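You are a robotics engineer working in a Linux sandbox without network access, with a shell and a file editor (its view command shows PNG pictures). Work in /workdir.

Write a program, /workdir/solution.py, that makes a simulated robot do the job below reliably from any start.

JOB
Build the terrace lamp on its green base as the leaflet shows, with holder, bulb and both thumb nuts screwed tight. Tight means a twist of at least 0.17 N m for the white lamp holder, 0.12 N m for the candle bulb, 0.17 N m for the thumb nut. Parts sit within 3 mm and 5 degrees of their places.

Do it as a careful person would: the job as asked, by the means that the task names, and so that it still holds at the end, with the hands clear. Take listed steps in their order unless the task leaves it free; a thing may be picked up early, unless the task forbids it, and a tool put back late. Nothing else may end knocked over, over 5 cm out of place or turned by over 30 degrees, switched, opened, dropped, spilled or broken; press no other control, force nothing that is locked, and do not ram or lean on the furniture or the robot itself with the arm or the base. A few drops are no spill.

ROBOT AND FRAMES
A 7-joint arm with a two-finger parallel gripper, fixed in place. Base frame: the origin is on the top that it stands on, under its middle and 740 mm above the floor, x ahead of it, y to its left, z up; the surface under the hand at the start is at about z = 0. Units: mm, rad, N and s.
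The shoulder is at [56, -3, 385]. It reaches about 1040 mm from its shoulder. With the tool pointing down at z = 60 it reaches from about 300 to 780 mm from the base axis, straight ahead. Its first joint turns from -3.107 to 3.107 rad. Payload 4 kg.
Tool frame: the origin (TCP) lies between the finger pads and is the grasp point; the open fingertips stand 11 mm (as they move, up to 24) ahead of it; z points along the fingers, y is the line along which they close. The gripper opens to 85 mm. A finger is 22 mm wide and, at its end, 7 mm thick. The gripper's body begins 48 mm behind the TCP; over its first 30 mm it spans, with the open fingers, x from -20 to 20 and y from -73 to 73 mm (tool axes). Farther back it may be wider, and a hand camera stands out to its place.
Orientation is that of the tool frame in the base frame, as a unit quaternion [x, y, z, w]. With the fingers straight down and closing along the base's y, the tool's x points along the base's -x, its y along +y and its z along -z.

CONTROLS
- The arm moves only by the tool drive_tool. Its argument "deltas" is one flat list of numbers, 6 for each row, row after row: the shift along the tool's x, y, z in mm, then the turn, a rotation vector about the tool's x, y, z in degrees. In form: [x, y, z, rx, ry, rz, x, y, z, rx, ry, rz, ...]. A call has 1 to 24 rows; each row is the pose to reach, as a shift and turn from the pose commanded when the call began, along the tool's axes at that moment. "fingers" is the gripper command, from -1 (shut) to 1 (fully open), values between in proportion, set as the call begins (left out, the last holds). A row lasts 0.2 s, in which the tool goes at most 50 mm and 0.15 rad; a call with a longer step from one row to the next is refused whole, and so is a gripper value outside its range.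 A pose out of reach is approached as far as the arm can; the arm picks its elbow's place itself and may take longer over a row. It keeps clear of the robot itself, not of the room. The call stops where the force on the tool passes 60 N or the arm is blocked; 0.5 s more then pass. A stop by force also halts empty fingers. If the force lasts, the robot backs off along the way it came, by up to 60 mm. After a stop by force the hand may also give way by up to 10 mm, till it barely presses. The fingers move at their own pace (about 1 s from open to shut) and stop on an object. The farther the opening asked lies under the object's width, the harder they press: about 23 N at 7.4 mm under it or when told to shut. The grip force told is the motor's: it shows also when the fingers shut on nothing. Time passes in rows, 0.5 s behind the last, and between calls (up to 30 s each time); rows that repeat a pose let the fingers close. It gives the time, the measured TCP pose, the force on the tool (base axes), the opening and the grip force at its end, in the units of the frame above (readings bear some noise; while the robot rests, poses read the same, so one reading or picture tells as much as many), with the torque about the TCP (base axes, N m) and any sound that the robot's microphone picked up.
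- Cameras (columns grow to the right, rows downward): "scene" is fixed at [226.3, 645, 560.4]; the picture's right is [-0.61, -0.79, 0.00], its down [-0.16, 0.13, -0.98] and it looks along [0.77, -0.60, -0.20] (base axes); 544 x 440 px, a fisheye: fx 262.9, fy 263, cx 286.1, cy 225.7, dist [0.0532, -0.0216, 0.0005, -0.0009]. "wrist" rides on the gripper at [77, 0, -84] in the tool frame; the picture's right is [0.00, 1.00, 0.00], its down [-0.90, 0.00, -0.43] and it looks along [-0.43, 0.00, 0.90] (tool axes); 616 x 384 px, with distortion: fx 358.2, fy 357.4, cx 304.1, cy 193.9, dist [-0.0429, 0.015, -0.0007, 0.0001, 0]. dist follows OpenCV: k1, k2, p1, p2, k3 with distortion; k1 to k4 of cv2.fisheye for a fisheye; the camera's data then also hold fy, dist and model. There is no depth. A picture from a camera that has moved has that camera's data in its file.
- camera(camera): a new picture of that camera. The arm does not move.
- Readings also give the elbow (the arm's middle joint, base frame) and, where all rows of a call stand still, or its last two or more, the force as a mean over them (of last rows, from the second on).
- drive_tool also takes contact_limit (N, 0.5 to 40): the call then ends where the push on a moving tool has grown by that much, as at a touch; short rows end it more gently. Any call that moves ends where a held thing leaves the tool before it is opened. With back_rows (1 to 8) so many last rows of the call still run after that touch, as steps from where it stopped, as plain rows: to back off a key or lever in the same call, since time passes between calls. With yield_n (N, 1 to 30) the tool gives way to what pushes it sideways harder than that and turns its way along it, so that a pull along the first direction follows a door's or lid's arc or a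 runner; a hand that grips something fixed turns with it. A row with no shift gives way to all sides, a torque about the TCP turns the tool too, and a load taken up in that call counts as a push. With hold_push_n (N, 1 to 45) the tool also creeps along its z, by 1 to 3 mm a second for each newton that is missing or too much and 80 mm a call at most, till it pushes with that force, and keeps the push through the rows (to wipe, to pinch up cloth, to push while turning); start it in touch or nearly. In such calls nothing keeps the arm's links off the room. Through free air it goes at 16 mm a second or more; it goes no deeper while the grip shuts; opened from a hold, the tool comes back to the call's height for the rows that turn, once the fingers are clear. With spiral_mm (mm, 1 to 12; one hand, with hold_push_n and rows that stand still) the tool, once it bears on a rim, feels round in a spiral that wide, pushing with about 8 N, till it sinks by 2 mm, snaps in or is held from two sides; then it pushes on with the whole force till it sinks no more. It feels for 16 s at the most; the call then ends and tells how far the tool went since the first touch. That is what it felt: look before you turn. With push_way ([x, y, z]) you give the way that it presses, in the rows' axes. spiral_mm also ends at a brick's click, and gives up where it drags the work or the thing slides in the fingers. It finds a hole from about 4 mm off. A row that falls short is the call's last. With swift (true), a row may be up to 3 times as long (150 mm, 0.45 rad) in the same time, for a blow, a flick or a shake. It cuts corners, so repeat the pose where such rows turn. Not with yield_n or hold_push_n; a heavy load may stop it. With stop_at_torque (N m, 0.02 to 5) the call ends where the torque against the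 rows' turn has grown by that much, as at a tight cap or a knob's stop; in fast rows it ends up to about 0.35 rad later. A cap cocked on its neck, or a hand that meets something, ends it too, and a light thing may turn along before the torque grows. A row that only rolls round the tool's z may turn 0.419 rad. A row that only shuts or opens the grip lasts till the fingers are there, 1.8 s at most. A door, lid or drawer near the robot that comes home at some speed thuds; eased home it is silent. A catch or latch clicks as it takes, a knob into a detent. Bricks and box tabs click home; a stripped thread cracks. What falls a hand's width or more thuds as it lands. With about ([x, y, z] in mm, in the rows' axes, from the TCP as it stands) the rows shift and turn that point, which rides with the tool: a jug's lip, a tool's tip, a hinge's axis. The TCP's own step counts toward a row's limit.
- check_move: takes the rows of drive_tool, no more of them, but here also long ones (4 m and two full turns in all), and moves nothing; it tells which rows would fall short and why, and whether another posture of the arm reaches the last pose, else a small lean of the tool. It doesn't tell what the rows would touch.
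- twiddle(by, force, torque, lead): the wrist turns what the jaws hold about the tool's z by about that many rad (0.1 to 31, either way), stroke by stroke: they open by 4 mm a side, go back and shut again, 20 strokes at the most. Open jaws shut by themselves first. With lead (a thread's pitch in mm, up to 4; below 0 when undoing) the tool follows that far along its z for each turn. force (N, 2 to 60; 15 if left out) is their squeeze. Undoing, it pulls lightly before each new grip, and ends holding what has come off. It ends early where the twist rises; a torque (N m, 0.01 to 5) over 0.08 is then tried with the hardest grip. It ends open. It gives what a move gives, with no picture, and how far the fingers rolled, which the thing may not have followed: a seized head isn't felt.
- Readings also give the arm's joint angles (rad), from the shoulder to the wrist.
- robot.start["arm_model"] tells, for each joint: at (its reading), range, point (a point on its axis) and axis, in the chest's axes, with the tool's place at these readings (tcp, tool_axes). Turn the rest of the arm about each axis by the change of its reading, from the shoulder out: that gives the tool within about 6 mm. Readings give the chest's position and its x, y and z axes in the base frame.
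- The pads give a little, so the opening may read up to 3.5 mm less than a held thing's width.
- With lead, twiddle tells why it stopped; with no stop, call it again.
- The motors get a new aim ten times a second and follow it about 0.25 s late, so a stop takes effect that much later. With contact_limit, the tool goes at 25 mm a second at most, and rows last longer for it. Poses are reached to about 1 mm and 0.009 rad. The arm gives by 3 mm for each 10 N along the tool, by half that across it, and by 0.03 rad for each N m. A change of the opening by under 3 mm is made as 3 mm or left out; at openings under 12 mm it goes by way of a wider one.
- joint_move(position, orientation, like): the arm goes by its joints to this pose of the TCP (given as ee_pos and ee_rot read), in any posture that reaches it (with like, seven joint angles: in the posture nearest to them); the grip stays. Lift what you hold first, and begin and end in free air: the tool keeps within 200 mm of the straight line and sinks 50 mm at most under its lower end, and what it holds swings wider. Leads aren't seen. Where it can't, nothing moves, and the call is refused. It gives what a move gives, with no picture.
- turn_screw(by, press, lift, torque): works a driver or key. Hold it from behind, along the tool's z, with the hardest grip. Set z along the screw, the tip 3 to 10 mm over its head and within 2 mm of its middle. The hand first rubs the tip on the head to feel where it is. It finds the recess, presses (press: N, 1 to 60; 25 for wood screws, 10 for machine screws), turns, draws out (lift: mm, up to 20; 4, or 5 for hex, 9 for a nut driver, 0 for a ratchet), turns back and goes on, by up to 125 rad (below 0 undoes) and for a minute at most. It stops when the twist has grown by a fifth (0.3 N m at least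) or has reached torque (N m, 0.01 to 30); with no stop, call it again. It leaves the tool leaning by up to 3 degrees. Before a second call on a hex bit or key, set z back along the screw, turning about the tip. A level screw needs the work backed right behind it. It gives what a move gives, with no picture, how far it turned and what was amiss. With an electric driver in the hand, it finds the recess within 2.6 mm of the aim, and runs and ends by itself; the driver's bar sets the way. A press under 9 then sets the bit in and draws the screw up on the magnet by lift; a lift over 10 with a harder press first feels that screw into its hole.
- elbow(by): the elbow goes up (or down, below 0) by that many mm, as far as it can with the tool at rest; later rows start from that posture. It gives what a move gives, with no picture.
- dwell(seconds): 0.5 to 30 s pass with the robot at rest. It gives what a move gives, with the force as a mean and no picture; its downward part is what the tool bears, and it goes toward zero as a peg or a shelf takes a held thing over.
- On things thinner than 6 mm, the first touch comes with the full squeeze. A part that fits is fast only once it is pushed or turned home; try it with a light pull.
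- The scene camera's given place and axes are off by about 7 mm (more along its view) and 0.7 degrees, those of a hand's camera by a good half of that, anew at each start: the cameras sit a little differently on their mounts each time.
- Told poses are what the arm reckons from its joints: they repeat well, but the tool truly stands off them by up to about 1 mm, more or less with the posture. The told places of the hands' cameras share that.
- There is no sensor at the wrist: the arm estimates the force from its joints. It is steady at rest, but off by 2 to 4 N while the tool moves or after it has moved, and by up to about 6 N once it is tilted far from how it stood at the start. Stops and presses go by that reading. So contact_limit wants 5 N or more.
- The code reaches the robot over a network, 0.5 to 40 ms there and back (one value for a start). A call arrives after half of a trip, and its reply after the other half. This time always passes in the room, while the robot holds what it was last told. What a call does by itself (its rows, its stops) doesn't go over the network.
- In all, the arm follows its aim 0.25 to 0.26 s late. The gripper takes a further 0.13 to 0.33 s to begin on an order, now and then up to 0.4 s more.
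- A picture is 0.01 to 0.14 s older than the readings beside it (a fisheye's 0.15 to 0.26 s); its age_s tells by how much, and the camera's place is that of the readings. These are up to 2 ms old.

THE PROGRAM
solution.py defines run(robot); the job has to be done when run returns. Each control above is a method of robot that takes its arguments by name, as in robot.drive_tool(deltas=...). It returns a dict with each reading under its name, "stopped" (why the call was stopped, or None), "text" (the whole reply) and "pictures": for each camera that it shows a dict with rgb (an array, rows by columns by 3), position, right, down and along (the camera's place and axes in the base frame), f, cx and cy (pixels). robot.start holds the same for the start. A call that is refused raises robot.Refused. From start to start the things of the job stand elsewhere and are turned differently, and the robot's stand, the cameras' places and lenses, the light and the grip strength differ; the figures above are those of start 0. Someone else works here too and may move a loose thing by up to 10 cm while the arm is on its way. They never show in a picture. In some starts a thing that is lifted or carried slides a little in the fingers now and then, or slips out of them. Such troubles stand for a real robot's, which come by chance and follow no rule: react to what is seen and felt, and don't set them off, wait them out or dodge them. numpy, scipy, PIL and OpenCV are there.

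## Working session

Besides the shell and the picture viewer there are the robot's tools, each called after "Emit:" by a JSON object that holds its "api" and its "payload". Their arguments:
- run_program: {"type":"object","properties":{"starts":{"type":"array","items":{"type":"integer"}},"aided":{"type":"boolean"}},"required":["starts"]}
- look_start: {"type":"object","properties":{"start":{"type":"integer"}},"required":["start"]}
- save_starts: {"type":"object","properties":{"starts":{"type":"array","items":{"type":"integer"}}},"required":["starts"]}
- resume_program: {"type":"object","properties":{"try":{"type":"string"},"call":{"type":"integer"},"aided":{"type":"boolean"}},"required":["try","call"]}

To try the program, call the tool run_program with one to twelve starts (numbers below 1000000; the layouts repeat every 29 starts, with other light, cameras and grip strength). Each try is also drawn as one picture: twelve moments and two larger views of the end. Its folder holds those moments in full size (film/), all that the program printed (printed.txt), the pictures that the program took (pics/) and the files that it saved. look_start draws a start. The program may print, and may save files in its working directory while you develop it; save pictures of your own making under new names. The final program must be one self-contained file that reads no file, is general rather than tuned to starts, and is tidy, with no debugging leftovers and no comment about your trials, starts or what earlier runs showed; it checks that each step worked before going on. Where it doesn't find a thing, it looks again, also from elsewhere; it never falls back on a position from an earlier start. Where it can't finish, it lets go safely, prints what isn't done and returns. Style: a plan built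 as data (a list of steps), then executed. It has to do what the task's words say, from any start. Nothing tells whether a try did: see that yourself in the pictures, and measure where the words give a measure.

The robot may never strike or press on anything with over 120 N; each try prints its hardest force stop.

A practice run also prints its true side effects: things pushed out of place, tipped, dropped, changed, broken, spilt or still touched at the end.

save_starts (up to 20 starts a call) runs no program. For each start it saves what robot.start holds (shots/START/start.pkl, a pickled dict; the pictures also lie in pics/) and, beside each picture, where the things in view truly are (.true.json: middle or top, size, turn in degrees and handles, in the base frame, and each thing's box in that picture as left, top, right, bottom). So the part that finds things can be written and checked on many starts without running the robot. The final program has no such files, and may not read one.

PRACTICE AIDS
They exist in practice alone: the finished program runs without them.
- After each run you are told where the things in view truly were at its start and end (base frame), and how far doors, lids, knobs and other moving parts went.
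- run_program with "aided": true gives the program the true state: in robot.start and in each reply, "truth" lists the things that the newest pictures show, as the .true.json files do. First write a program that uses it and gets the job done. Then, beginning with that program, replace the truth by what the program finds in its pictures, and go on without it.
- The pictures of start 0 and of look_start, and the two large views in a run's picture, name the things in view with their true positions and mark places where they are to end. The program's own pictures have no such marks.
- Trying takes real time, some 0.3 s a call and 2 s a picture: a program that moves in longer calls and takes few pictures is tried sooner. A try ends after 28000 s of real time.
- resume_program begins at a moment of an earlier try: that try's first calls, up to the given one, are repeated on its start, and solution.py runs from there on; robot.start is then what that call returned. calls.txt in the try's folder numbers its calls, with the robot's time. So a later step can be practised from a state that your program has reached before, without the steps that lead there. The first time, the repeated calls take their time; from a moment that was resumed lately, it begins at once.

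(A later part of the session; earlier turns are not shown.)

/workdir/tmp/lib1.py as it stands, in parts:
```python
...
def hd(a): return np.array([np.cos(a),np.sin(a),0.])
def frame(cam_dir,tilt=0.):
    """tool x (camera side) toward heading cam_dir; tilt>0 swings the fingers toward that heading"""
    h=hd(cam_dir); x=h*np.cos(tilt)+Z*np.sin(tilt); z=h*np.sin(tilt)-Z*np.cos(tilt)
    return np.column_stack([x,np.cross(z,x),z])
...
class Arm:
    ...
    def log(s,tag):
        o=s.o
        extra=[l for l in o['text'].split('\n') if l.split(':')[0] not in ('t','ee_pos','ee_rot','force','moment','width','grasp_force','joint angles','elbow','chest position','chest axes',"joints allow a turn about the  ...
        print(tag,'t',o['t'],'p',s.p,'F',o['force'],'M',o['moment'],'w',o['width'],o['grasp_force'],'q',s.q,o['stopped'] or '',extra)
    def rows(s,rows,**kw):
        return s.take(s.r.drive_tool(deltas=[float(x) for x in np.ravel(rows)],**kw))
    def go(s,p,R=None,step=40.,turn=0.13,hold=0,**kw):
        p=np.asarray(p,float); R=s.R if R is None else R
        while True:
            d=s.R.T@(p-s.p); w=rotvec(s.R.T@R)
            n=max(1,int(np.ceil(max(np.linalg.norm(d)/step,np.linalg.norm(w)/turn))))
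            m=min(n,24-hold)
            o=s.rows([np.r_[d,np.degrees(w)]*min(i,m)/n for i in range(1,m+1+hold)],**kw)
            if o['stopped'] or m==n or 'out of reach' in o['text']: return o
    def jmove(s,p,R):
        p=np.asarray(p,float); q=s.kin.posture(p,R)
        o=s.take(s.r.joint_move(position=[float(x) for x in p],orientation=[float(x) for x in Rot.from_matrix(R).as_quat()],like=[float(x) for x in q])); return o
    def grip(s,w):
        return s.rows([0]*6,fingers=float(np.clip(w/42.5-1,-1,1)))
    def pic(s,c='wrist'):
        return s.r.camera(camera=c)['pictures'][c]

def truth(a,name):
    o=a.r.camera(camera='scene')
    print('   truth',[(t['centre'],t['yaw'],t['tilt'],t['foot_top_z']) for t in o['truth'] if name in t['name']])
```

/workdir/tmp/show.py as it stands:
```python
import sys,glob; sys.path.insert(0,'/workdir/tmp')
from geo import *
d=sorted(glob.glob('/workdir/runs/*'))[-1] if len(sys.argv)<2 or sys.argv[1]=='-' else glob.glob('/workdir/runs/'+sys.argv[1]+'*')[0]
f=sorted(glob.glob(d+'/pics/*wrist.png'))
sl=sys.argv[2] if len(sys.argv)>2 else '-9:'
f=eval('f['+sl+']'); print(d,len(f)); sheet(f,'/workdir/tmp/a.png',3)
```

View /workdir/tmp/a.png

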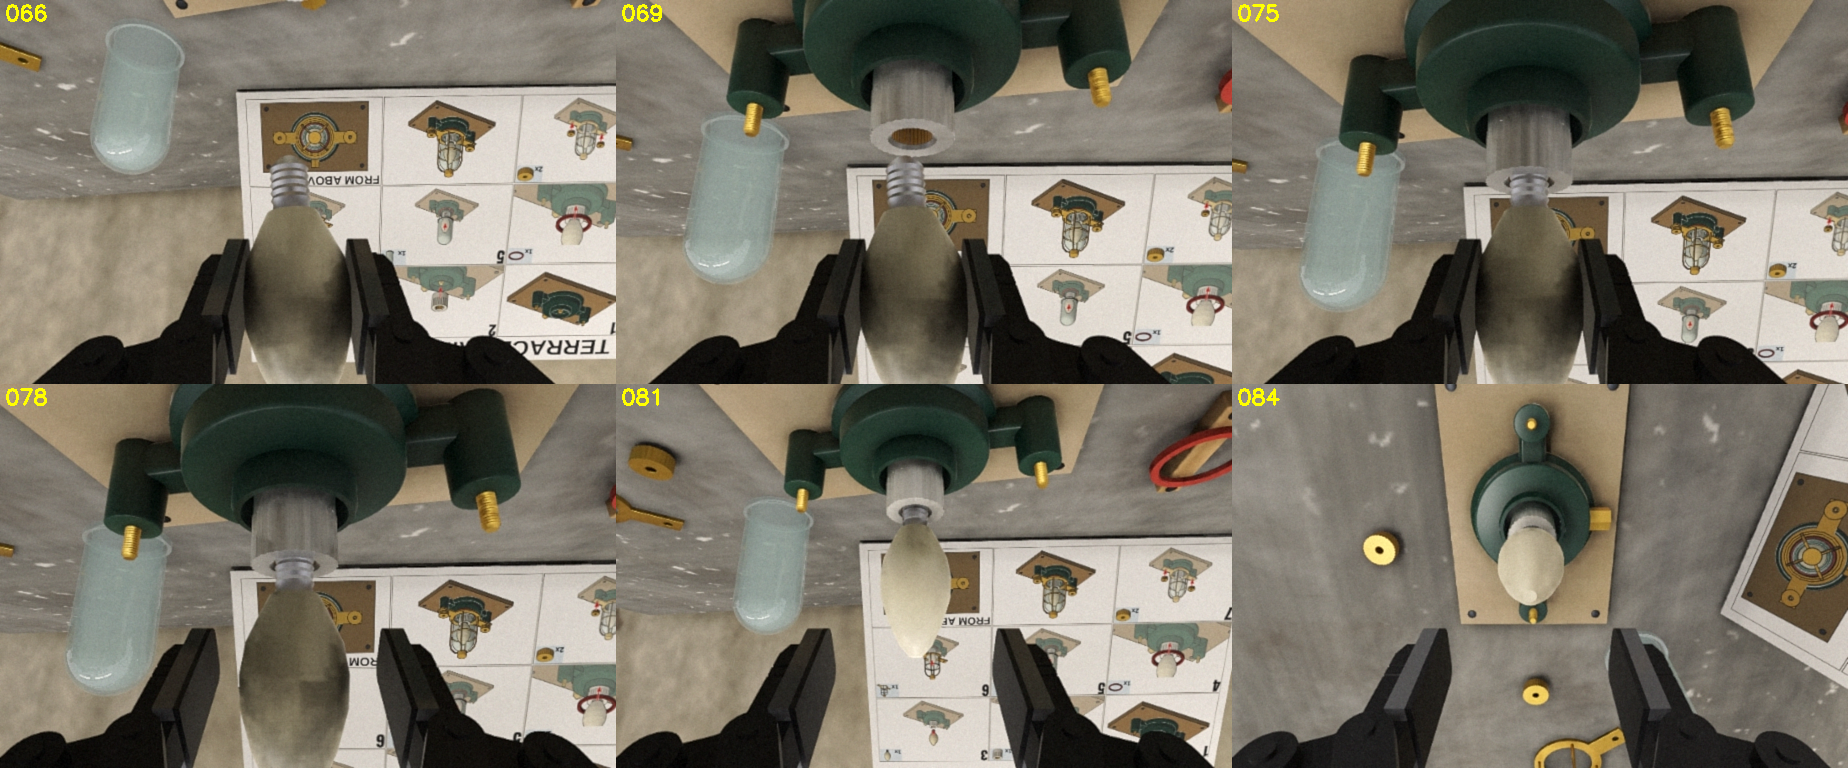

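```bash
cd /workdir; tail -3 runs/013_start0/calls.txt; cat tmp/lib1.py > solution.py; cat >> solution.py <<'E'
def yawof(a): return np.degrees(np.arctan2(a.R[1,0],a.R[0,0]))
def run(robot):
    a=Arm(robot); a.log('start')
    B=np.array([509.8,-220.1,0]); R=frame(np.radians(60))
    a.go(B+Z*112,R,step=20); a.go(B+Z*112,R); a.pic()
    for i in range(8):
        a.grip(0); a.log('grip'); y=yawof(a)
        o=a.rows([[0,0,2.8*k*20/360,0,0,20*k] for k in range(1,11)],stop_at_torque=.14); a.log('turn'); print((y-yawof(a))%360); truth(a,'bulb')
        if o['stopped']: break
        z=a.p[2]
        a.grip(48)
        a.rows([[0,0,0,0,0,-20*k] for k in range(1,11)]); a.go(B+Z*z,R)
    for i in range(10):
        a.rows([[0,0,0,0,0,2]]*4); print('cw',round(yawof(a),1),a.o['moment'],a.o['force'],a.o['grasp_force'],a.o.get('sound'))
        if i%2: truth(a,'bulb')
    a.grip(48); a.log('open'); a.pic()
E
```

```text
68 173.9 s joint_move
69 173.9 s camera
70 173.9 s camera
```

Emit:
{"api": "resume_program", "payload": {"try": "013_start0", "call": 70, "aided": true}}

```text
start 0: the program ran to its end; ended at 194 s after 23 calls; force stops 0; side effects: none; picture: runs/014_start0/film.png
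truly, at the start (base frame, mm): red gasket middle [690.0, -280.0, 15.0], turned 90.0 degrees; lamp glass middle [364.0, -319.0, 56.0], turned -83.0 degrees; brass guard middle [211.0, -258.0, 64.0], turned 129.0 degrees; white lamp holder middle [563.0, -100.0, 16.0], turned -125.0 degrees; candle bulb middle [684.0, -44.0, 18.0], turned -129.0 degrees; thumb nut middle [328.0, -221.0, 7.0], turned -56.0 degrees; thumb nut middle [482.0, -96.0, 7.0], turned -131.0 degrees; leaflet middle [610.0, -515.0, 133.0], turned 172.0 degrees
truly, at the end (base frame, mm): red gasket middle [690.0, -280.0, 15.0], turned 90.0 degrees; lamp glass middle [364.0, -319.0, 56.0], turned -83.0 degrees; brass guard middle [211.0, -258.0, 64.0], turned 129.0 degrees; white lamp holder middle [510.0, -220.0, 52.0], turned -125.0 degrees; candle bulb middle [510.0, -220.0, 100.0], turned 21.0 degrees; thumb nut middle [328.0, -221.0, 7.0], turned -56.0 degrees; thumb nut middle [482.0, -96.0, 7.0], turned -131.0 degrees; leaflet middle [610.0, -515.0, 133.0], turned 172.0 degrees
start t 173.9 p [ 509.9 -220.5  200.5] F [-0.9, 0.5, 0.4] M [-0.29, 0.01, 0.22] w 54.7 0.0 q [-0.46  0.67 -0.    1.6  -0.    0.87  0.46]  ['taken']
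grip t 178.3 p [ 509.7 -219.7  112.5] F [-2.7, 1.1, 1.3] M [-0.25, -0.22, 0.06] w 34.4 22.9 q [-0.62  0.85 -0.26  1.65  0.3   0.69  1.26]  ['mean force: [-1.63, 0.87, 0.37]']
turn t 179.2 p [ 509.7 -219.8  112.4] F [0.5, 1.3, 0.1] M [-0.37, 0.27, -0.02] w 34.4 22.9 q [-0.59  0.84 -0.21  1.65  0.24  0.68  1.11] stopped in row 2: the torque grew by the amount asked; the commanded pose is now the measured one ['stopped in row 2: the torque grew by the amount asked; the commanded pose is now the measured one']
11.332391893423399
   truth [([510.0, -220.0, 100.0], 41.0, 0, [58.0, 142.0])]
cw 46.4 [-0.28, -0.01, 0.03] [-0.8, 1.4, 0.7] 22.4 None
cw 44.4 [-0.25, -0.03, -0.05] [-0.7, 1.4, 0.6] 22.8 None
   truth [([510.0, -220.0, 100.0], 37.0, 0, [58.0, 142.0])]
cw 42.5 [-0.27, 0.13, 0.0] [0.6, 0.7, -0.7] 22.9 None
cw 40.4 [-0.28, 0.09, 0.02] [0.5, 0.9, -1.1] 22.8 None
   truth [([510.0, -220.0, 100.0], 33.0, 0, [58.0, 142.0])]
cw 38.2 [-0.31, 0.17, 0.03] [0.9, 0.9, -0.3] 22.9 None
cw 36.6 [-0.37, 0.11, 0.02] [0.2, 1.1, -0.2] 22.9 None
   truth [([510.0, -220.0, 100.0], 29.0, 0, [58.0, 142.0])]
cw 34.4 [-0.42, -0.02, 0.07] [-0.4, 1.1, -0.3] 22.9 None
cw 32.6 [-0.31, -0.05, -0.05] [-0.7, 1.1, -0.6] 23.6 None
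   truth [([510.0, -220.0, 100.0], 25.0, 0, [58.0, 142.0])]
cw 30.3 [-0.11, 0.18, 0.02] [0.8, 0.1, 1.1] 22.5 None
cw 28.2 [-0.26, 0.17, 0.01] [0.6, 0.8, 0.9] 22.7 None
   truth [([510.0, -220.0, 100.0], 21.0, 0, [58.0, 142.0])]
open t 193.6 p [ 509.6 -219.8  112.3] F [0.8, 1.0, 0.8] M [-0.26, 0.17, 0.0] w 48.0 0.1 q [-0.54  0.83 -0.12  1.66  0.13  0.66  0.84]  ['mean force: [0.71, 0.77, 0.9]']
```

```bash
cd /workdir; cut -c1-260 $(ls -d runs/* | tail -1)/printed.txt
```

```text
start t 173.9 p [ 509.9 -220.5  200.5] F [-0.9, 0.5, 0.4] M [-0.29, 0.01, 0.22] w 54.7 0.0 q [-0.46  0.67 -0.    1.6  -0.    0.87  0.46]  ['taken']
grip t 178.3 p [ 509.7 -219.7  112.5] F [-2.7, 1.1, 1.3] M [-0.25, -0.22, 0.06] w 34.4 22.9 q [-0.62  0.85 -0.26  1.65  0.3   0.69  1.26]  ['mean force: [-1.63, 0.87, 0.37]']
turn t 179.2 p [ 509.7 -219.8  112.4] F [0.5, 1.3, 0.1] M [-0.37, 0.27, -0.02] w 34.4 22.9 q [-0.59  0.84 -0.21  1.65  0.24  0.68  1.11] stopped in row 2: the torque grew by the amount asked; the commanded pose is now the measured one ['stopped in row 2: the t
11.332391893423399
   truth [([510.0, -220.0, 100.0], 41.0, 0, [58.0, 142.0])]
cw 46.4 [-0.28, -0.01, 0.03] [-0.8, 1.4, 0.7] 22.4 None
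cw 44.4 [-0.25, -0.03, -0.05] [-0.7, 1.4, 0.6] 22.8 None
   truth [([510.0, -220.0, 100.0], 37.0, 0, [58.0, 142.0])]
cw 42.5 [-0.27, 0.13, 0.0] [0.6, 0.7, -0.7] 22.9 None
cw 40.4 [-0.28, 0.09, 0.02] [0.5, 0.9, -1.1] 22.8 None
   truth [([510.0, -220.0, 100.0], 33.0, 0, [58.0, 142.0])]
cw 38.2 [-0.31, 0.17, 0.03] [0.9, 0.9, -0.3] 22.9 None
cw 36.6 [-0.37, 0.11, 0.02] [0.2, 1.1, -0.2] 22.9 None
   truth [([510.0, -220.0, 100.0], 29.0, 0, [58.0, 142.0])]
cw 34.4 [-0.42, -0.02, 0.07] [-0.4, 1.1, -0.3] 22.9 None
cw 32.6 [-0.31, -0.05, -0.05] [-0.7, 1.1, -0.6] 23.6 None
   truth [([510.0, -220.0, 100.0], 25.0, 0, [58.0, 142.0])]
cw 30.3 [-0.11, 0.18, 0.02] [0.8, 0.1, 1.1] 22.5 None
cw 28.2 [-0.26, 0.17, 0.01] [0.6, 0.8, 0.9] 22.7 None
   truth [([510.0, -220.0, 100.0], 21.0, 0, [58.0, 142.0])]
open t 193.6 p [ 509.6 -219.8  112.3] F [0.8, 1.0, 0.8] M [-0.26, 0.17, 0.0] w 48.0 0.1 q [-0.54  0.83 -0.12  1.66  0.13  0.66  0.84]  ['mean force: [0.71, 0.77, 0.9]']
```

```bash
cd /workdir; cat tmp/lib1.py > solution.py; cat >> solution.py <<'E'
def yawof(a): return np.degrees(np.arctan2(a.R[1,0],a.R[0,0]))
def run(robot):
    a=Arm(robot); a.log('start')
    B=np.array([509.8,-220.1,0]); R=frame(np.radians(60))
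    a.go(B+Z*112,R,step=20); a.go(B+Z*112,R)
    for i in range(7):
        a.grip(0); a.log('grip'); y=yawof(a)
        o=a.rows([[0,0,2.8*k*20/360,0,0,20*k] for k in range(1,11)]); a.log('turn'); print((y-yawof(a))%360); truth(a,'bulb')
        if o['stopped']: break
        z=a.p[2]
        a.grip(48); a.log('open')
        a.rows([[0,0,0,0,0,-20*k] for k in range(1,11)]); a.go(B+Z*z,R)
    a.pic(); truth(a,'holder')
E
```

```text
(no output)
```

Emit:
{"api": "resume_program", "payload": {"try": "013_start0", "call": 70, "aided": true}}

```text
start 0: the program ran to its end; ended at 243 s after 46 calls; force stops 0; side effects: none; picture: runs/015_start0/film.png
truly, at the start (base frame, mm): red gasket middle [690.0, -280.0, 15.0], turned 90.0 degrees; lamp glass middle [364.0, -319.0, 56.0], turned -83.0 degrees; brass guard middle [211.0, -258.0, 64.0], turned 129.0 degrees; white lamp holder middle [563.0, -100.0, 16.0], turned -125.0 degrees; candle bulb middle [684.0, -44.0, 18.0], turned -129.0 degrees; thumb nut middle [328.0, -221.0, 7.0], turned -56.0 degrees; thumb nut middle [482.0, -96.0, 7.0], turned -131.0 degrees; leaflet middle [610.0, -515.0, 133.0], turned 172.0 degrees
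truly, at the end (base frame, mm): red gasket middle [690.0, -280.0, 15.0], turned 90.0 degrees; lamp glass middle [364.0, -319.0, 56.0], turned -83.0 degrees; brass guard middle [211.0, -258.0, 64.0], turned 129.0 degrees; white lamp holder middle [510.0, -220.0, 52.0], turned -130.0 degrees; candle bulb middle [510.0, -220.0, 92.0], turned 48.0 degrees; thumb nut middle [328.0, -221.0, 7.0], turned -56.0 degrees; thumb nut middle [482.0, -96.0, 7.0], turned -131.0 degrees; leaflet middle [610.0, -515.0, 133.0], turned 172.0 degrees
open t 201.6 p [ 509.4 -220.6  108.4] F [0.6, 0.7, 1.3] M [-0.29, 0.15, 0.34] w 48.0 0.0 q [ 0.06  1.    0.89  1.69 -0.94  0.94 -1.23]  ['mean force: [0.07, 2.02, 0.42]']
grip t 206.7 p [ 509.8 -219.9  108.2] F [-2.5, 1.9, -0.8] M [-0.4, -0.14, 0.17] w 34.4 23.0 q [-0.68  0.87 -0.36  1.65  0.43  0.7   1.15]  ['mean force: [-1.71, 1.51, -1.28]']
turn t 209.8 p [ 509.7 -220.1  107.2] F [-0.7, 0.6, 0.0] M [-0.24, -0.08, 0.12] w 34.4 22.8 q [ 0.03  0.98  0.83  1.69 -0.9   0.9  -1.27]  []
200.17065710589492
   truth [([510.0, -220.0, 94.0], -28.0, 0, [52.0, 136.0])]
open t 211.1 p [ 509.7 -220.1  107.2] F [0.2, 0.5, 0.1] M [-0.21, -0.01, 0.16] w 48.0 0.1 q [ 0.03  0.98  0.82  1.69 -0.89  0.9  -1.27]  ['mean force: [-0.09, 0.49, 0.12]']
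grip t 216.2 p [ 509.7 -219.7  106.9] F [-0.2, 1.2, 0.5] M [-0.3, 0.09, 0.16] w 34.7 23.1 q [-0.68  0.88 -0.36  1.65  0.43  0.7   1.15]  ['mean force: [-0.25, 1.16, 0.29]']
turn t 219.3 p [ 509.6 -220.2  105.6] F [0.7, 2.0, 0.1] M [-0.5, 0.13, 0.15] w 34.7 23.1 q [ 0.05  1.    0.88  1.69 -0.94  0.93 -1.24]  []
200.12194878151757
   truth [([510.0, -220.0, 92.0], 132.0, 0, [50.0, 135.0])]
open t 220.4 p [ 509.6 -220.3  105.6] F [0.9, 1.0, -1.5] M [-0.36, -0.01, 0.2] w 48.0 0.0 q [ 0.05  1.    0.87  1.69 -0.94  0.93 -1.24]  ['mean force: [0.98, 1.47, -0.9]']
grip t 225.7 p [ 510.1 -219.2  105.8] F [-1.6, 1.7, -0.1] M [-0.49, -0.25, 0.07] w 34.7 22.4 q [-0.68  0.88 -0.36  1.65  0.45  0.7   1.13]  ['mean force: [-1.26, 1.6, -0.45]']
turn t 228.8 p [ 510.6 -219.3  105.1] F [-1.9, 2.8, 3.2] M [-0.51, -0.25, 0.35] w 34.4 22.7 q [ 0.04  0.99  0.85  1.69 -0.92  0.91 -1.25]  []
199.45765301194757
   truth [([510.0, -220.0, 92.0], 47.0, 0, [50.0, 134.0])]
open t 229.9 p [ 510.  -220.2  104.1] F [-0.8, 1.5, 0.9] M [-0.31, -0.22, -0.06] w 48.0 0.0 q [ 0.04  0.99  0.85  1.69 -0.92  0.91 -1.25]  ['mean force: [-1.03, 1.97, 1.64]']
grip t 235.0 p [ 509.7 -219.7  105.6] F [-0.4, 1.4, 0.5] M [-0.26, 0.2, 0.05] w 34.4 22.9 q [-0.66  0.87 -0.33  1.65  0.41  0.69  1.16]  ['mean force: [0.29, 1.03, 0.17]']
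turn t 238.1 p [ 510.6 -219.5  104.6] F [-1.5, 0.8, 2.5] M [-0.11, -0.16, 0.52] w 34.4 22.9 q [ 0.04  0.99  0.85  1.69 -0.92  0.91 -1.25]  []
199.3583977534294
   truth [([510.0, -220.0, 92.0], 47.0, 0, [50.0, 134.0])]
open t 239.2 p [ 509.9 -220.3  103.4] F [-0.5, 1.8, 0.4] M [-0.37, -0.16, 0.18] w 48.0 0.0 q [ 0.04  1.    0.85  1.68 -0.92  0.91 -1.26]  ['mean force: [-0.44, 1.53, 1.22]']
   truth [([510.0, -220.0, 52.0], -130.0, 0, [36.0, 67.0])]
```

```bash
cd /workdir; cut -c1-260 $(ls -d runs/* | tail -1)/printed.txt | head -14
```

```text
start t 173.9 p [ 509.9 -220.5  200.5] F [-0.9, 0.5, 0.4] M [-0.29, 0.01, 0.22] w 54.7 0.0 q [-0.46  0.67 -0.    1.6  -0.    0.87  0.46]  ['taken']
grip t 178.3 p [ 509.3 -220.8  112.4] F [-2.8, 1.8, 0.8] M [-0.28, -0.15, 0.08] w 34.4 22.5 q [-0.62  0.85 -0.26  1.65  0.3   0.68  1.26]  ['mean force: [-1.5, 1.5, 0.19]']
turn t 181.4 p [ 510.4 -219.6  111.1] F [-0.6, 2.3, 2.5] M [-0.25, -0.04, 0.27] w 34.4 22.7 q [ 0.06  0.99  0.89  1.69 -0.95  0.94 -1.23]  []
200.42839037153863
   truth [([510.0, -220.0, 99.0], -148.0, 0, [57.0, 141.0])]
open t 182.6 p [ 510.3 -220.2  110.8] F [0.5, 1.2, -0.4] M [-0.41, -0.07, 0.22] w 48.0 0.1 q [ 0.06  1.    0.89  1.68 -0.94  0.94 -1.24]  ['mean force: [-0.12, 1.65, 1.31]']
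grip t 187.7 p [ 509.7 -220.2  111. ] F [-2.2, 1.8, 0.4] M [-0.29, -0.17, 0.11] w 34.4 22.6 q [-0.68  0.87 -0.36  1.65  0.43  0.71  1.15]  ['mean force: [-2.17, 1.38, 0.24]']
turn t 190.8 p [ 509.9 -219.8  109.7] F [-2.3, 3.8, 0.5] M [-0.31, -0.29, -0.01] w 34.4 22.7 q [ 0.05  1.    0.88  1.68 -0.94  0.94 -1.24]  []
200.23060498110237
   truth [([510.0, -220.0, 97.0], 12.0, 0, [55.0, 139.0])]
open t 191.9 p [ 510.1 -220.7  109.6] F [1.2, 1.3, -0.5] M [-0.28, 0.21, -0.06] w 48.0 0.2 q [ 0.06  1.    0.89  1.68 -0.93  0.95 -1.25]  ['mean force: [-1.0, 2.58, -0.24]']
grip t 197.3 p [ 509.2 -220.4  109.9] F [-0.7, 2.1, 1.1] M [-0.51, -0.11, 0.04] w 34.4 23.2 q [-0.68  0.87 -0.36  1.66  0.43  0.7   1.15]  ['mean force: [-0.81, 2.19, 0.79]']
turn t 200.4 p [ 510.3 -219.8  108.6] F [-0.5, 4.0, 0.4] M [-0.36, -0.05, 0.24] w 34.4 22.7 q [ 0.05  1.    0.89  1.69 -0.95  0.94 -1.23]  []
200.37775465229004
```

```bash
cd /workdir; tail -2 runs/015_start0/calls.txt; cat tmp/lib1.py > solution.py; cat >> solution.py <<'E'
def run(robot):
    a=Arm(robot); a.log('start')
    B=np.array([509.8,-220.1,0]); 
    a.go(a.p+Z*130); a.grip(72)
    G=np.array([689.7,-280.3,14.5]); t=np.radians(58); R=frame(np.radians(-90),t)
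    p=G-hd(np.radians(-90))*9+Z*13
    a.jmove(p+Z*150,R); a.log('pre'); a.pic()
    a.go(p+Z*30,R); a.go(p,R,step=10); a.go(p,R); a.log('at'); a.pic()
    for w in (60,56,53,50,45):
        a.grip(w); a.log('grip'); a.pic(); 
    truth(a,'gasket')
    a.grip(54); a.log('grip'); a.pic()
    a.go(a.p+Z*60); a.log('lift'); truth(a,'gasket'); a.pic()
E
```

```text
115 243.0 s camera
116 243.0 s camera
```

Emit:
{"api": "resume_program", "payload": {"try": "015_start0", "call": 116, "aided": true}}

```text
start 0: the program ran to its end; ended at 267 s after 24 calls; force stops 0; side effects: none; picture: runs/016_start0/film.png
truly, at the start (base frame, mm): red gasket middle [690.0, -280.0, 15.0], turned 90.0 degrees; lamp glass middle [364.0, -319.0, 56.0], turned -83.0 degrees; brass guard middle [211.0, -258.0, 64.0], turned 129.0 degrees; white lamp holder middle [563.0, -100.0, 16.0], turned -125.0 degrees; candle bulb middle [684.0, -44.0, 18.0], turned -129.0 degrees; thumb nut middle [328.0, -221.0, 7.0], turned -56.0 degrees; thumb nut middle [482.0, -96.0, 7.0], turned -131.0 degrees; leaflet middle [610.0, -515.0, 133.0], turned 172.0 degrees
truly, at the end (base frame, mm): red gasket middle [689.0, -279.0, 68.0], turned 90.0 degrees; lamp glass middle [364.0, -319.0, 56.0], turned -83.0 degrees; brass guard middle [211.0, -258.0, 64.0], turned 129.0 degrees; white lamp holder middle [510.0, -220.0, 52.0], turned -130.0 degrees; candle bulb middle [510.0, -220.0, 92.0], turned 48.0 degrees; thumb nut middle [328.0, -221.0, 7.0], turned -56.0 degrees; thumb nut middle [482.0, -96.0, 7.0], turned -131.0 degrees; leaflet middle [610.0, -515.0, 133.0], turned 172.0 degrees
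start t 243.0 p [ 509.7 -219.7  104.7] F [0.6, -0.1, -1.0] M [-0.15, 0.14, 0.01] w 48.0 0.0 q [-0.67  0.88 -0.34  1.65  0.41  0.69  1.17]  ['taken']
pre t 256.1 p [ 689.9 -271.7  177.5] F [-0.9, -0.4, 1.1] M [-0.03, -0.05, 0.18] w 72.0 0.1 q [ 0.01  1.19  0.07  1.08  1.07  1.19 -2.16]  []
at t 259.2 p [ 689.6 -271.7   27.1] F [-1.3, -0.2, 3.3] M [0.21, -0.02, 0.5] w 72.0 0.0 q [ 0.01  1.47  0.08  0.93  1.09  1.11 -2.29]  []
grip t 260.3 p [ 689.7 -271.8   27.4] F [-1.5, 0.1, 3.6] M [0.17, -0.03, 0.52] w 60.0 0.0 q [ 0.01  1.47  0.08  0.93  1.09  1.11 -2.29]  ['mean force: [-1.34, 0.18, 3.61]']
grip t 261.6 p [ 689.7 -271.8   27.3] F [-1.4, 0.2, 3.6] M [0.18, -0.02, 0.51] w 56.3 0.8 q [ 0.01  1.47  0.08  0.93  1.09  1.11 -2.29]  ['mean force: [-1.36, 0.19, 3.6]']
grip t 262.7 p [ 689.7 -271.8   27.3] F [-1.5, 0.1, 3.6] M [0.17, -0.03, 0.52] w 52.8 0.3 q [ 0.01  1.47  0.08  0.93  1.09  1.11 -2.29]  ['mean force: [-1.36, 0.22, 3.67]']
grip t 263.8 p [ 689.7 -271.8   27.2] F [-1.5, 0.2, 3.5] M [0.17, -0.03, 0.52] w 50.4 0.8 q [ 0.01  1.47  0.08  0.93  1.09  1.11 -2.29]  ['mean force: [-1.36, 0.2, 3.65]']
grip t 264.7 p [ 689.7 -271.8   27.3] F [-1.7, 0.0, 3.7] M [0.19, -0.04, 0.53] w 44.5 0.6 q [ 0.01  1.47  0.08  0.93  1.09  1.11 -2.29]  ['mean force: [-1.45, 0.03, 3.65]']
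   truth [([690.0, -280.0, 15.0], 90.0, 0, [12.0, 17.0])]
grip t 265.8 p [ 689.6 -271.8   27.1] F [-1.6, -0.2, 3.4] M [0.19, -0.03, 0.51] w 54.7 1.2 q [ 0.01  1.47  0.08  0.93  1.09  1.11 -2.29]  ['mean force: [-1.56, -0.17, 3.49]']
lift t 266.7 p [ 689.5 -270.9   87.3] F [-1.1, -0.8, 0.6] M [-0.11, 0.03, 0.28] w 54.7 0.5 q [ 0.01  1.35  0.06  1.02  1.1   1.14 -2.26]  []
   truth [([689.0, -279.0, 69.0], 90.0, 1, [66.0, 72.0])]
```

```bash
cd /workdir; python3 tmp/show.py - -9:
```

```text
/workdir/runs/016_start0 9
```

View /workdir/tmp/a.png

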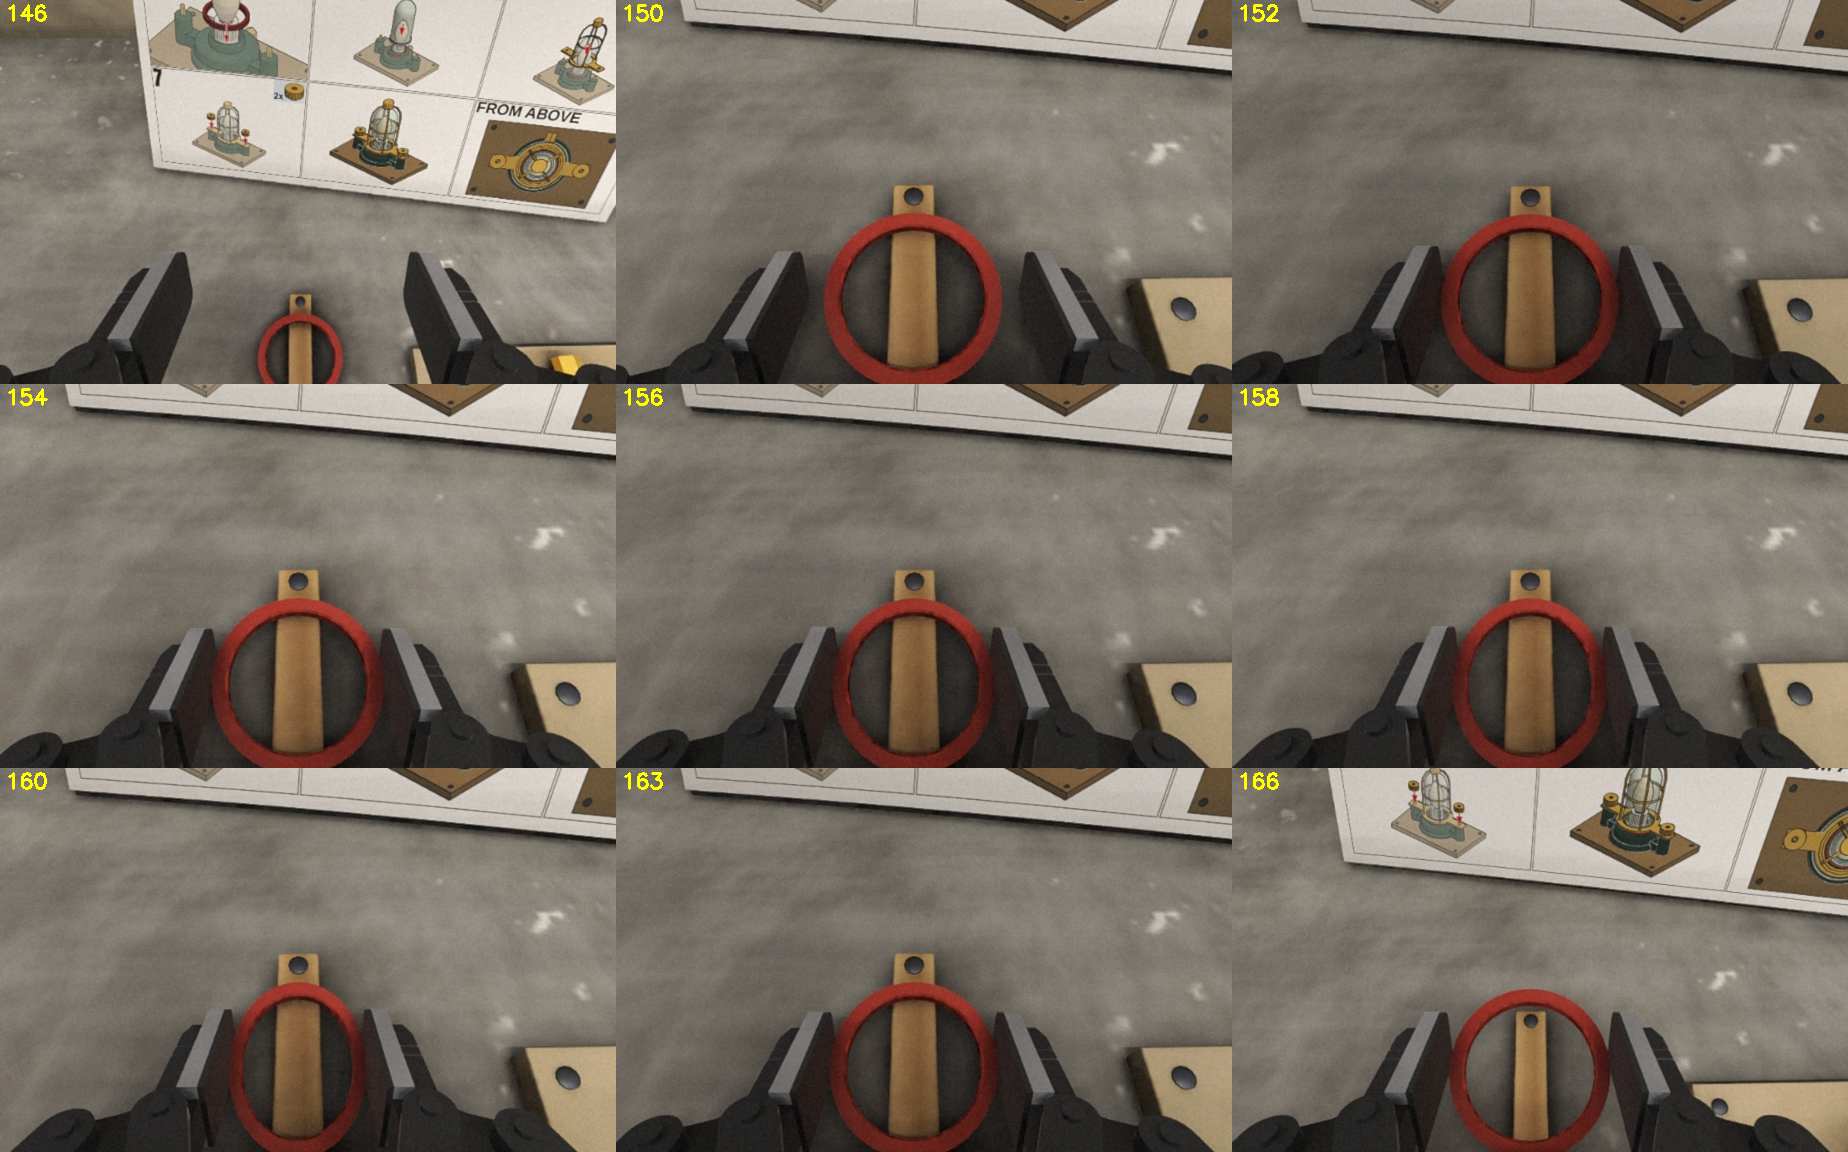

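```bash
cd /workdir; tail -24 runs/016_start0/calls.txt | head -8; cat tmp/lib1.py > solution.py; cat >> solution.py <<'E'
def run(robot):
    a=Arm(robot); a.log('start')
    B=np.array([509.8,-220.1,0]); R=frame(np.radians(-90),np.radians(58))
    a.grip(51); a.log('grip'); off=a.p-[689.7,-280.3,14.5]
    a.go(a.p+Z*60,step=10); a.log('lift'); truth(a,'gasket')
    robot.dwell(seconds=3); truth(a,'gasket')
    a.go(a.p+Z*100,step=20); a.log('lift'); truth(a,'gasket')
    a.go(B+Z*160+off,R,step=20); a.log('over'); truth(a,'gasket'); a.pic()
    t=[t for t in robot.camera(camera='scene')['truth'] if 'gasket' in t['name']][0]
    off=a.p-t['centre']; print(off)
    for z in (130,95,60,52,46,42):
        a.go(B+Z*z+off,R,step=6); a.log(z); truth(a,'gasket'); a.pic()
    a.grip(66); a.log('open'); truth(a,'gasket'); a.pic()
E
```

```text
117 244.3 s drive_tool
118 245.6 s drive_tool
119 256.1 s joint_move
120 256.1 s camera
121 257.4 s drive_tool
122 258.5 s drive_tool
123 259.2 s drive_tool
124 259.2 s camera
```

Emit:
{"api": "resume_program", "payload": {"try": "016_start0", "call": 124, "aided": true}}

```text
start 0: the program ran to its end; ended at 286 s after 33 calls; force stops 0; side effects: none; picture: runs/017_start0/film.png
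truly, at the start (base frame, mm): red gasket middle [690.0, -280.0, 15.0], turned 90.0 degrees; lamp glass middle [364.0, -319.0, 56.0], turned -83.0 degrees; brass guard middle [211.0, -258.0, 64.0], turned 129.0 degrees; white lamp holder middle [563.0, -100.0, 16.0], turned -125.0 degrees; candle bulb middle [684.0, -44.0, 18.0], turned -129.0 degrees; thumb nut middle [328.0, -221.0, 7.0], turned -56.0 degrees; thumb nut middle [482.0, -96.0, 7.0], turned -131.0 degrees; leaflet middle [610.0, -515.0, 133.0], turned 172.0 degrees
truly, at the end (base frame, mm): red gasket middle [692.0, -282.0, 15.0], turned 95.0 degrees; lamp glass middle [364.0, -319.0, 56.0], turned -83.0 degrees; brass guard middle [211.0, -258.0, 64.0], turned 129.0 degrees; white lamp holder middle [510.0, -220.0, 52.0], turned -130.0 degrees; candle bulb middle [510.0, -220.0, 92.0], turned 48.0 degrees; thumb nut middle [328.0, -221.0, 7.0], turned -56.0 degrees; thumb nut middle [482.0, -96.0, 7.0], turned -131.0 degrees
start t 259.2 p [ 689.7 -271.7   27. ] F [-1.3, -0.2, 3.3] M [0.21, -0.02, 0.5] w 72.0 0.1 q [ 0.01  1.47  0.08  0.93  1.09  1.11 -2.29]  ['taken']
grip t 260.6 p [ 689.9 -271.8   27.4] F [-1.2, 0.2, 3.6] M [0.16, -0.01, 0.49] w 51.2 0.2 q [ 0.01  1.47  0.08  0.93  1.09  1.11 -2.29]  ['mean force: [-1.31, 0.2, 3.78]']
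lift t 262.5 p [ 690.1 -271.1   87.9] F [0.4, -0.1, 1.5] M [-0.04, 0.2, 0.11] w 50.9 0.0 q [ 0.01  1.35  0.06  1.02  1.1   1.14 -2.26]  []
   truth [([692.0, -282.0, 15.0], 95.0, 0, [12.0, 17.0])]
   truth [([692.0, -282.0, 15.0], 95.0, 0, [12.0, 17.0])]
lift t 267.7 p [ 690.  -271.4  187.4] F [0.3, -0.9, 2.0] M [0.1, 0.03, 0.2] w 50.9 0.1 q [ 0.    1.16  0.04  1.09  1.09  1.2  -2.15]  []
   truth [([692.0, -282.0, 15.0], 95.0, 0, [12.0, 17.0])]
over t 270.2 p [ 510.7 -211.5  173.8] F [1.2, -0.4, 3.3] M [0.31, -0.1, -0.04] w 50.9 0.0 q [ 0.17  0.95  0.09  1.83  1.21  1.03 -2.7 ]  []
   truth [([692.0, -282.0, 15.0], 95.0, 0, [12.0, 17.0])]
[-181.3   70.5  158.8]
130 t 278.9 p [ 328.6 -149.6  288.4] F [0.3, -0.9, 1.4] M [0.24, -0.14, 0.09] w 50.9 0.0 q [ 0.38  0.51 -0.02  2.35  1.04  1.15 -2.87]  []
   truth [([692.0, -282.0, 15.0], 95.0, 0, [12.0, 17.0])]
95 t 280.6 p [ 328.2 -149.3  253.7] F [0.6, -0.6, 4.6] M [0.49, 0.1, 0.35] w 50.9 0.0 q [ 0.39  0.61 -0.01  2.37  1.1   1.08 -2.98]  []
   truth [([692.0, -282.0, 15.0], 95.0, 0, [12.0, 17.0])]
60 t 282.3 p [ 329.1 -150.   219. ] F [0.5, -1.6, 3.1] M [0.56, 0.07, 0.31] w 50.9 0.1 q [ 0.49  0.74  0.13  2.38  1.13  0.95 -3.06]  []
   truth [([692.0, -282.0, 15.0], 95.0, 0, [12.0, 17.0])]
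52 t 283.2 p [ 328.7 -149.7  211. ] F [0.6, 0.8, 4.9] M [0.5, 0.14, 0.3] w 50.9 0.1 q [ 0.56  0.76  0.22  2.38  1.12  0.87 -3.06]  []
   truth [([692.0, -282.0, 15.0], 95.0, 0, [12.0, 17.0])]
46 t 284.2 p [ 327.9 -149.1  204.8] F [-0.5, 0.3, 2.5] M [0.08, 0.07, 0.33] w 50.9 0.0 q [ 0.6   0.8   0.27  2.38  1.11  0.83 -3.06]  []
   truth [([692.0, -282.0, 15.0], 95.0, 0, [12.0, 17.0])]
42 t 284.9 p [ 328.5 -149.9  201.2] F [-0.6, 0.8, 3.3] M [0.06, 0.11, 0.31] w 50.9 0.1 q [ 0.62  0.81  0.31  2.38  1.11  0.8  -3.05]  []
   truth [([692.0, -282.0, 15.0], 95.0, 0, [12.0, 17.0])]
open t 286.4 p [ 328.5 -149.8  201.2] F [-1.0, 0.7, 3.4] M [0.08, 0.09, 0.35] w 65.9 0.0 q [ 0.62  0.81  0.31  2.38  1.11  0.8  -3.05]  ['mean force: [-0.8, 0.69, 3.38]']
   truth [([692.0, -282.0, 15.0], 95.0, 0, [12.0, 17.0])]
```

```bash
cd /workdir; head -9 $(ls -d runs/* | tail -1)/printed.txt; python3 tmp/show.py - -8:
```

```text
start t 259.2 p [ 689.7 -271.7   27. ] F [-1.3, -0.2, 3.3] M [0.21, -0.02, 0.5] w 72.0 0.1 q [ 0.01  1.47  0.08  0.93  1.09  1.11 -2.29]  ['taken']
grip t 260.6 p [ 689.9 -271.8   27.4] F [-1.2, 0.2, 3.6] M [0.16, -0.01, 0.49] w 51.2 0.2 q [ 0.01  1.47  0.08  0.93  1.09  1.11 -2.29]  ['mean force: [-1.31, 0.2, 3.78]']
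lift t 262.5 p [ 690.1 -271.1   87.9] F [0.4, -0.1, 1.5] M [-0.04, 0.2, 0.11] w 50.9 0.0 q [ 0.01  1.35  0.06  1.02  1.1   1.14 -2.26]  []
   truth [([692.0, -282.0, 15.0], 95.0, 0, [12.0, 17.0])]
   truth [([692.0, -282.0, 15.0], 95.0, 0, [12.0, 17.0])]
lift t 267.7 p [ 690.  -271.4  187.4] F [0.3, -0.9, 2.0] M [0.1, 0.03, 0.2] w 50.9 0.1 q [ 0.    1.16  0.04  1.09  1.09  1.2  -2.15]  []
   truth [([692.0, -282.0, 15.0], 95.0, 0, [12.0, 17.0])]
over t 270.2 p [ 510.7 -211.5  173.8] F [1.2, -0.4, 3.3] M [0.31, -0.1, -0.04] w 50.9 0.0 q [ 0.17  0.95  0.09  1.83  1.21  1.03 -2.7 ]  []
   truth [([692.0, -282.0, 15.0], 95.0, 0, [12.0, 17.0])]
/workdir/runs/017_start0 8
```

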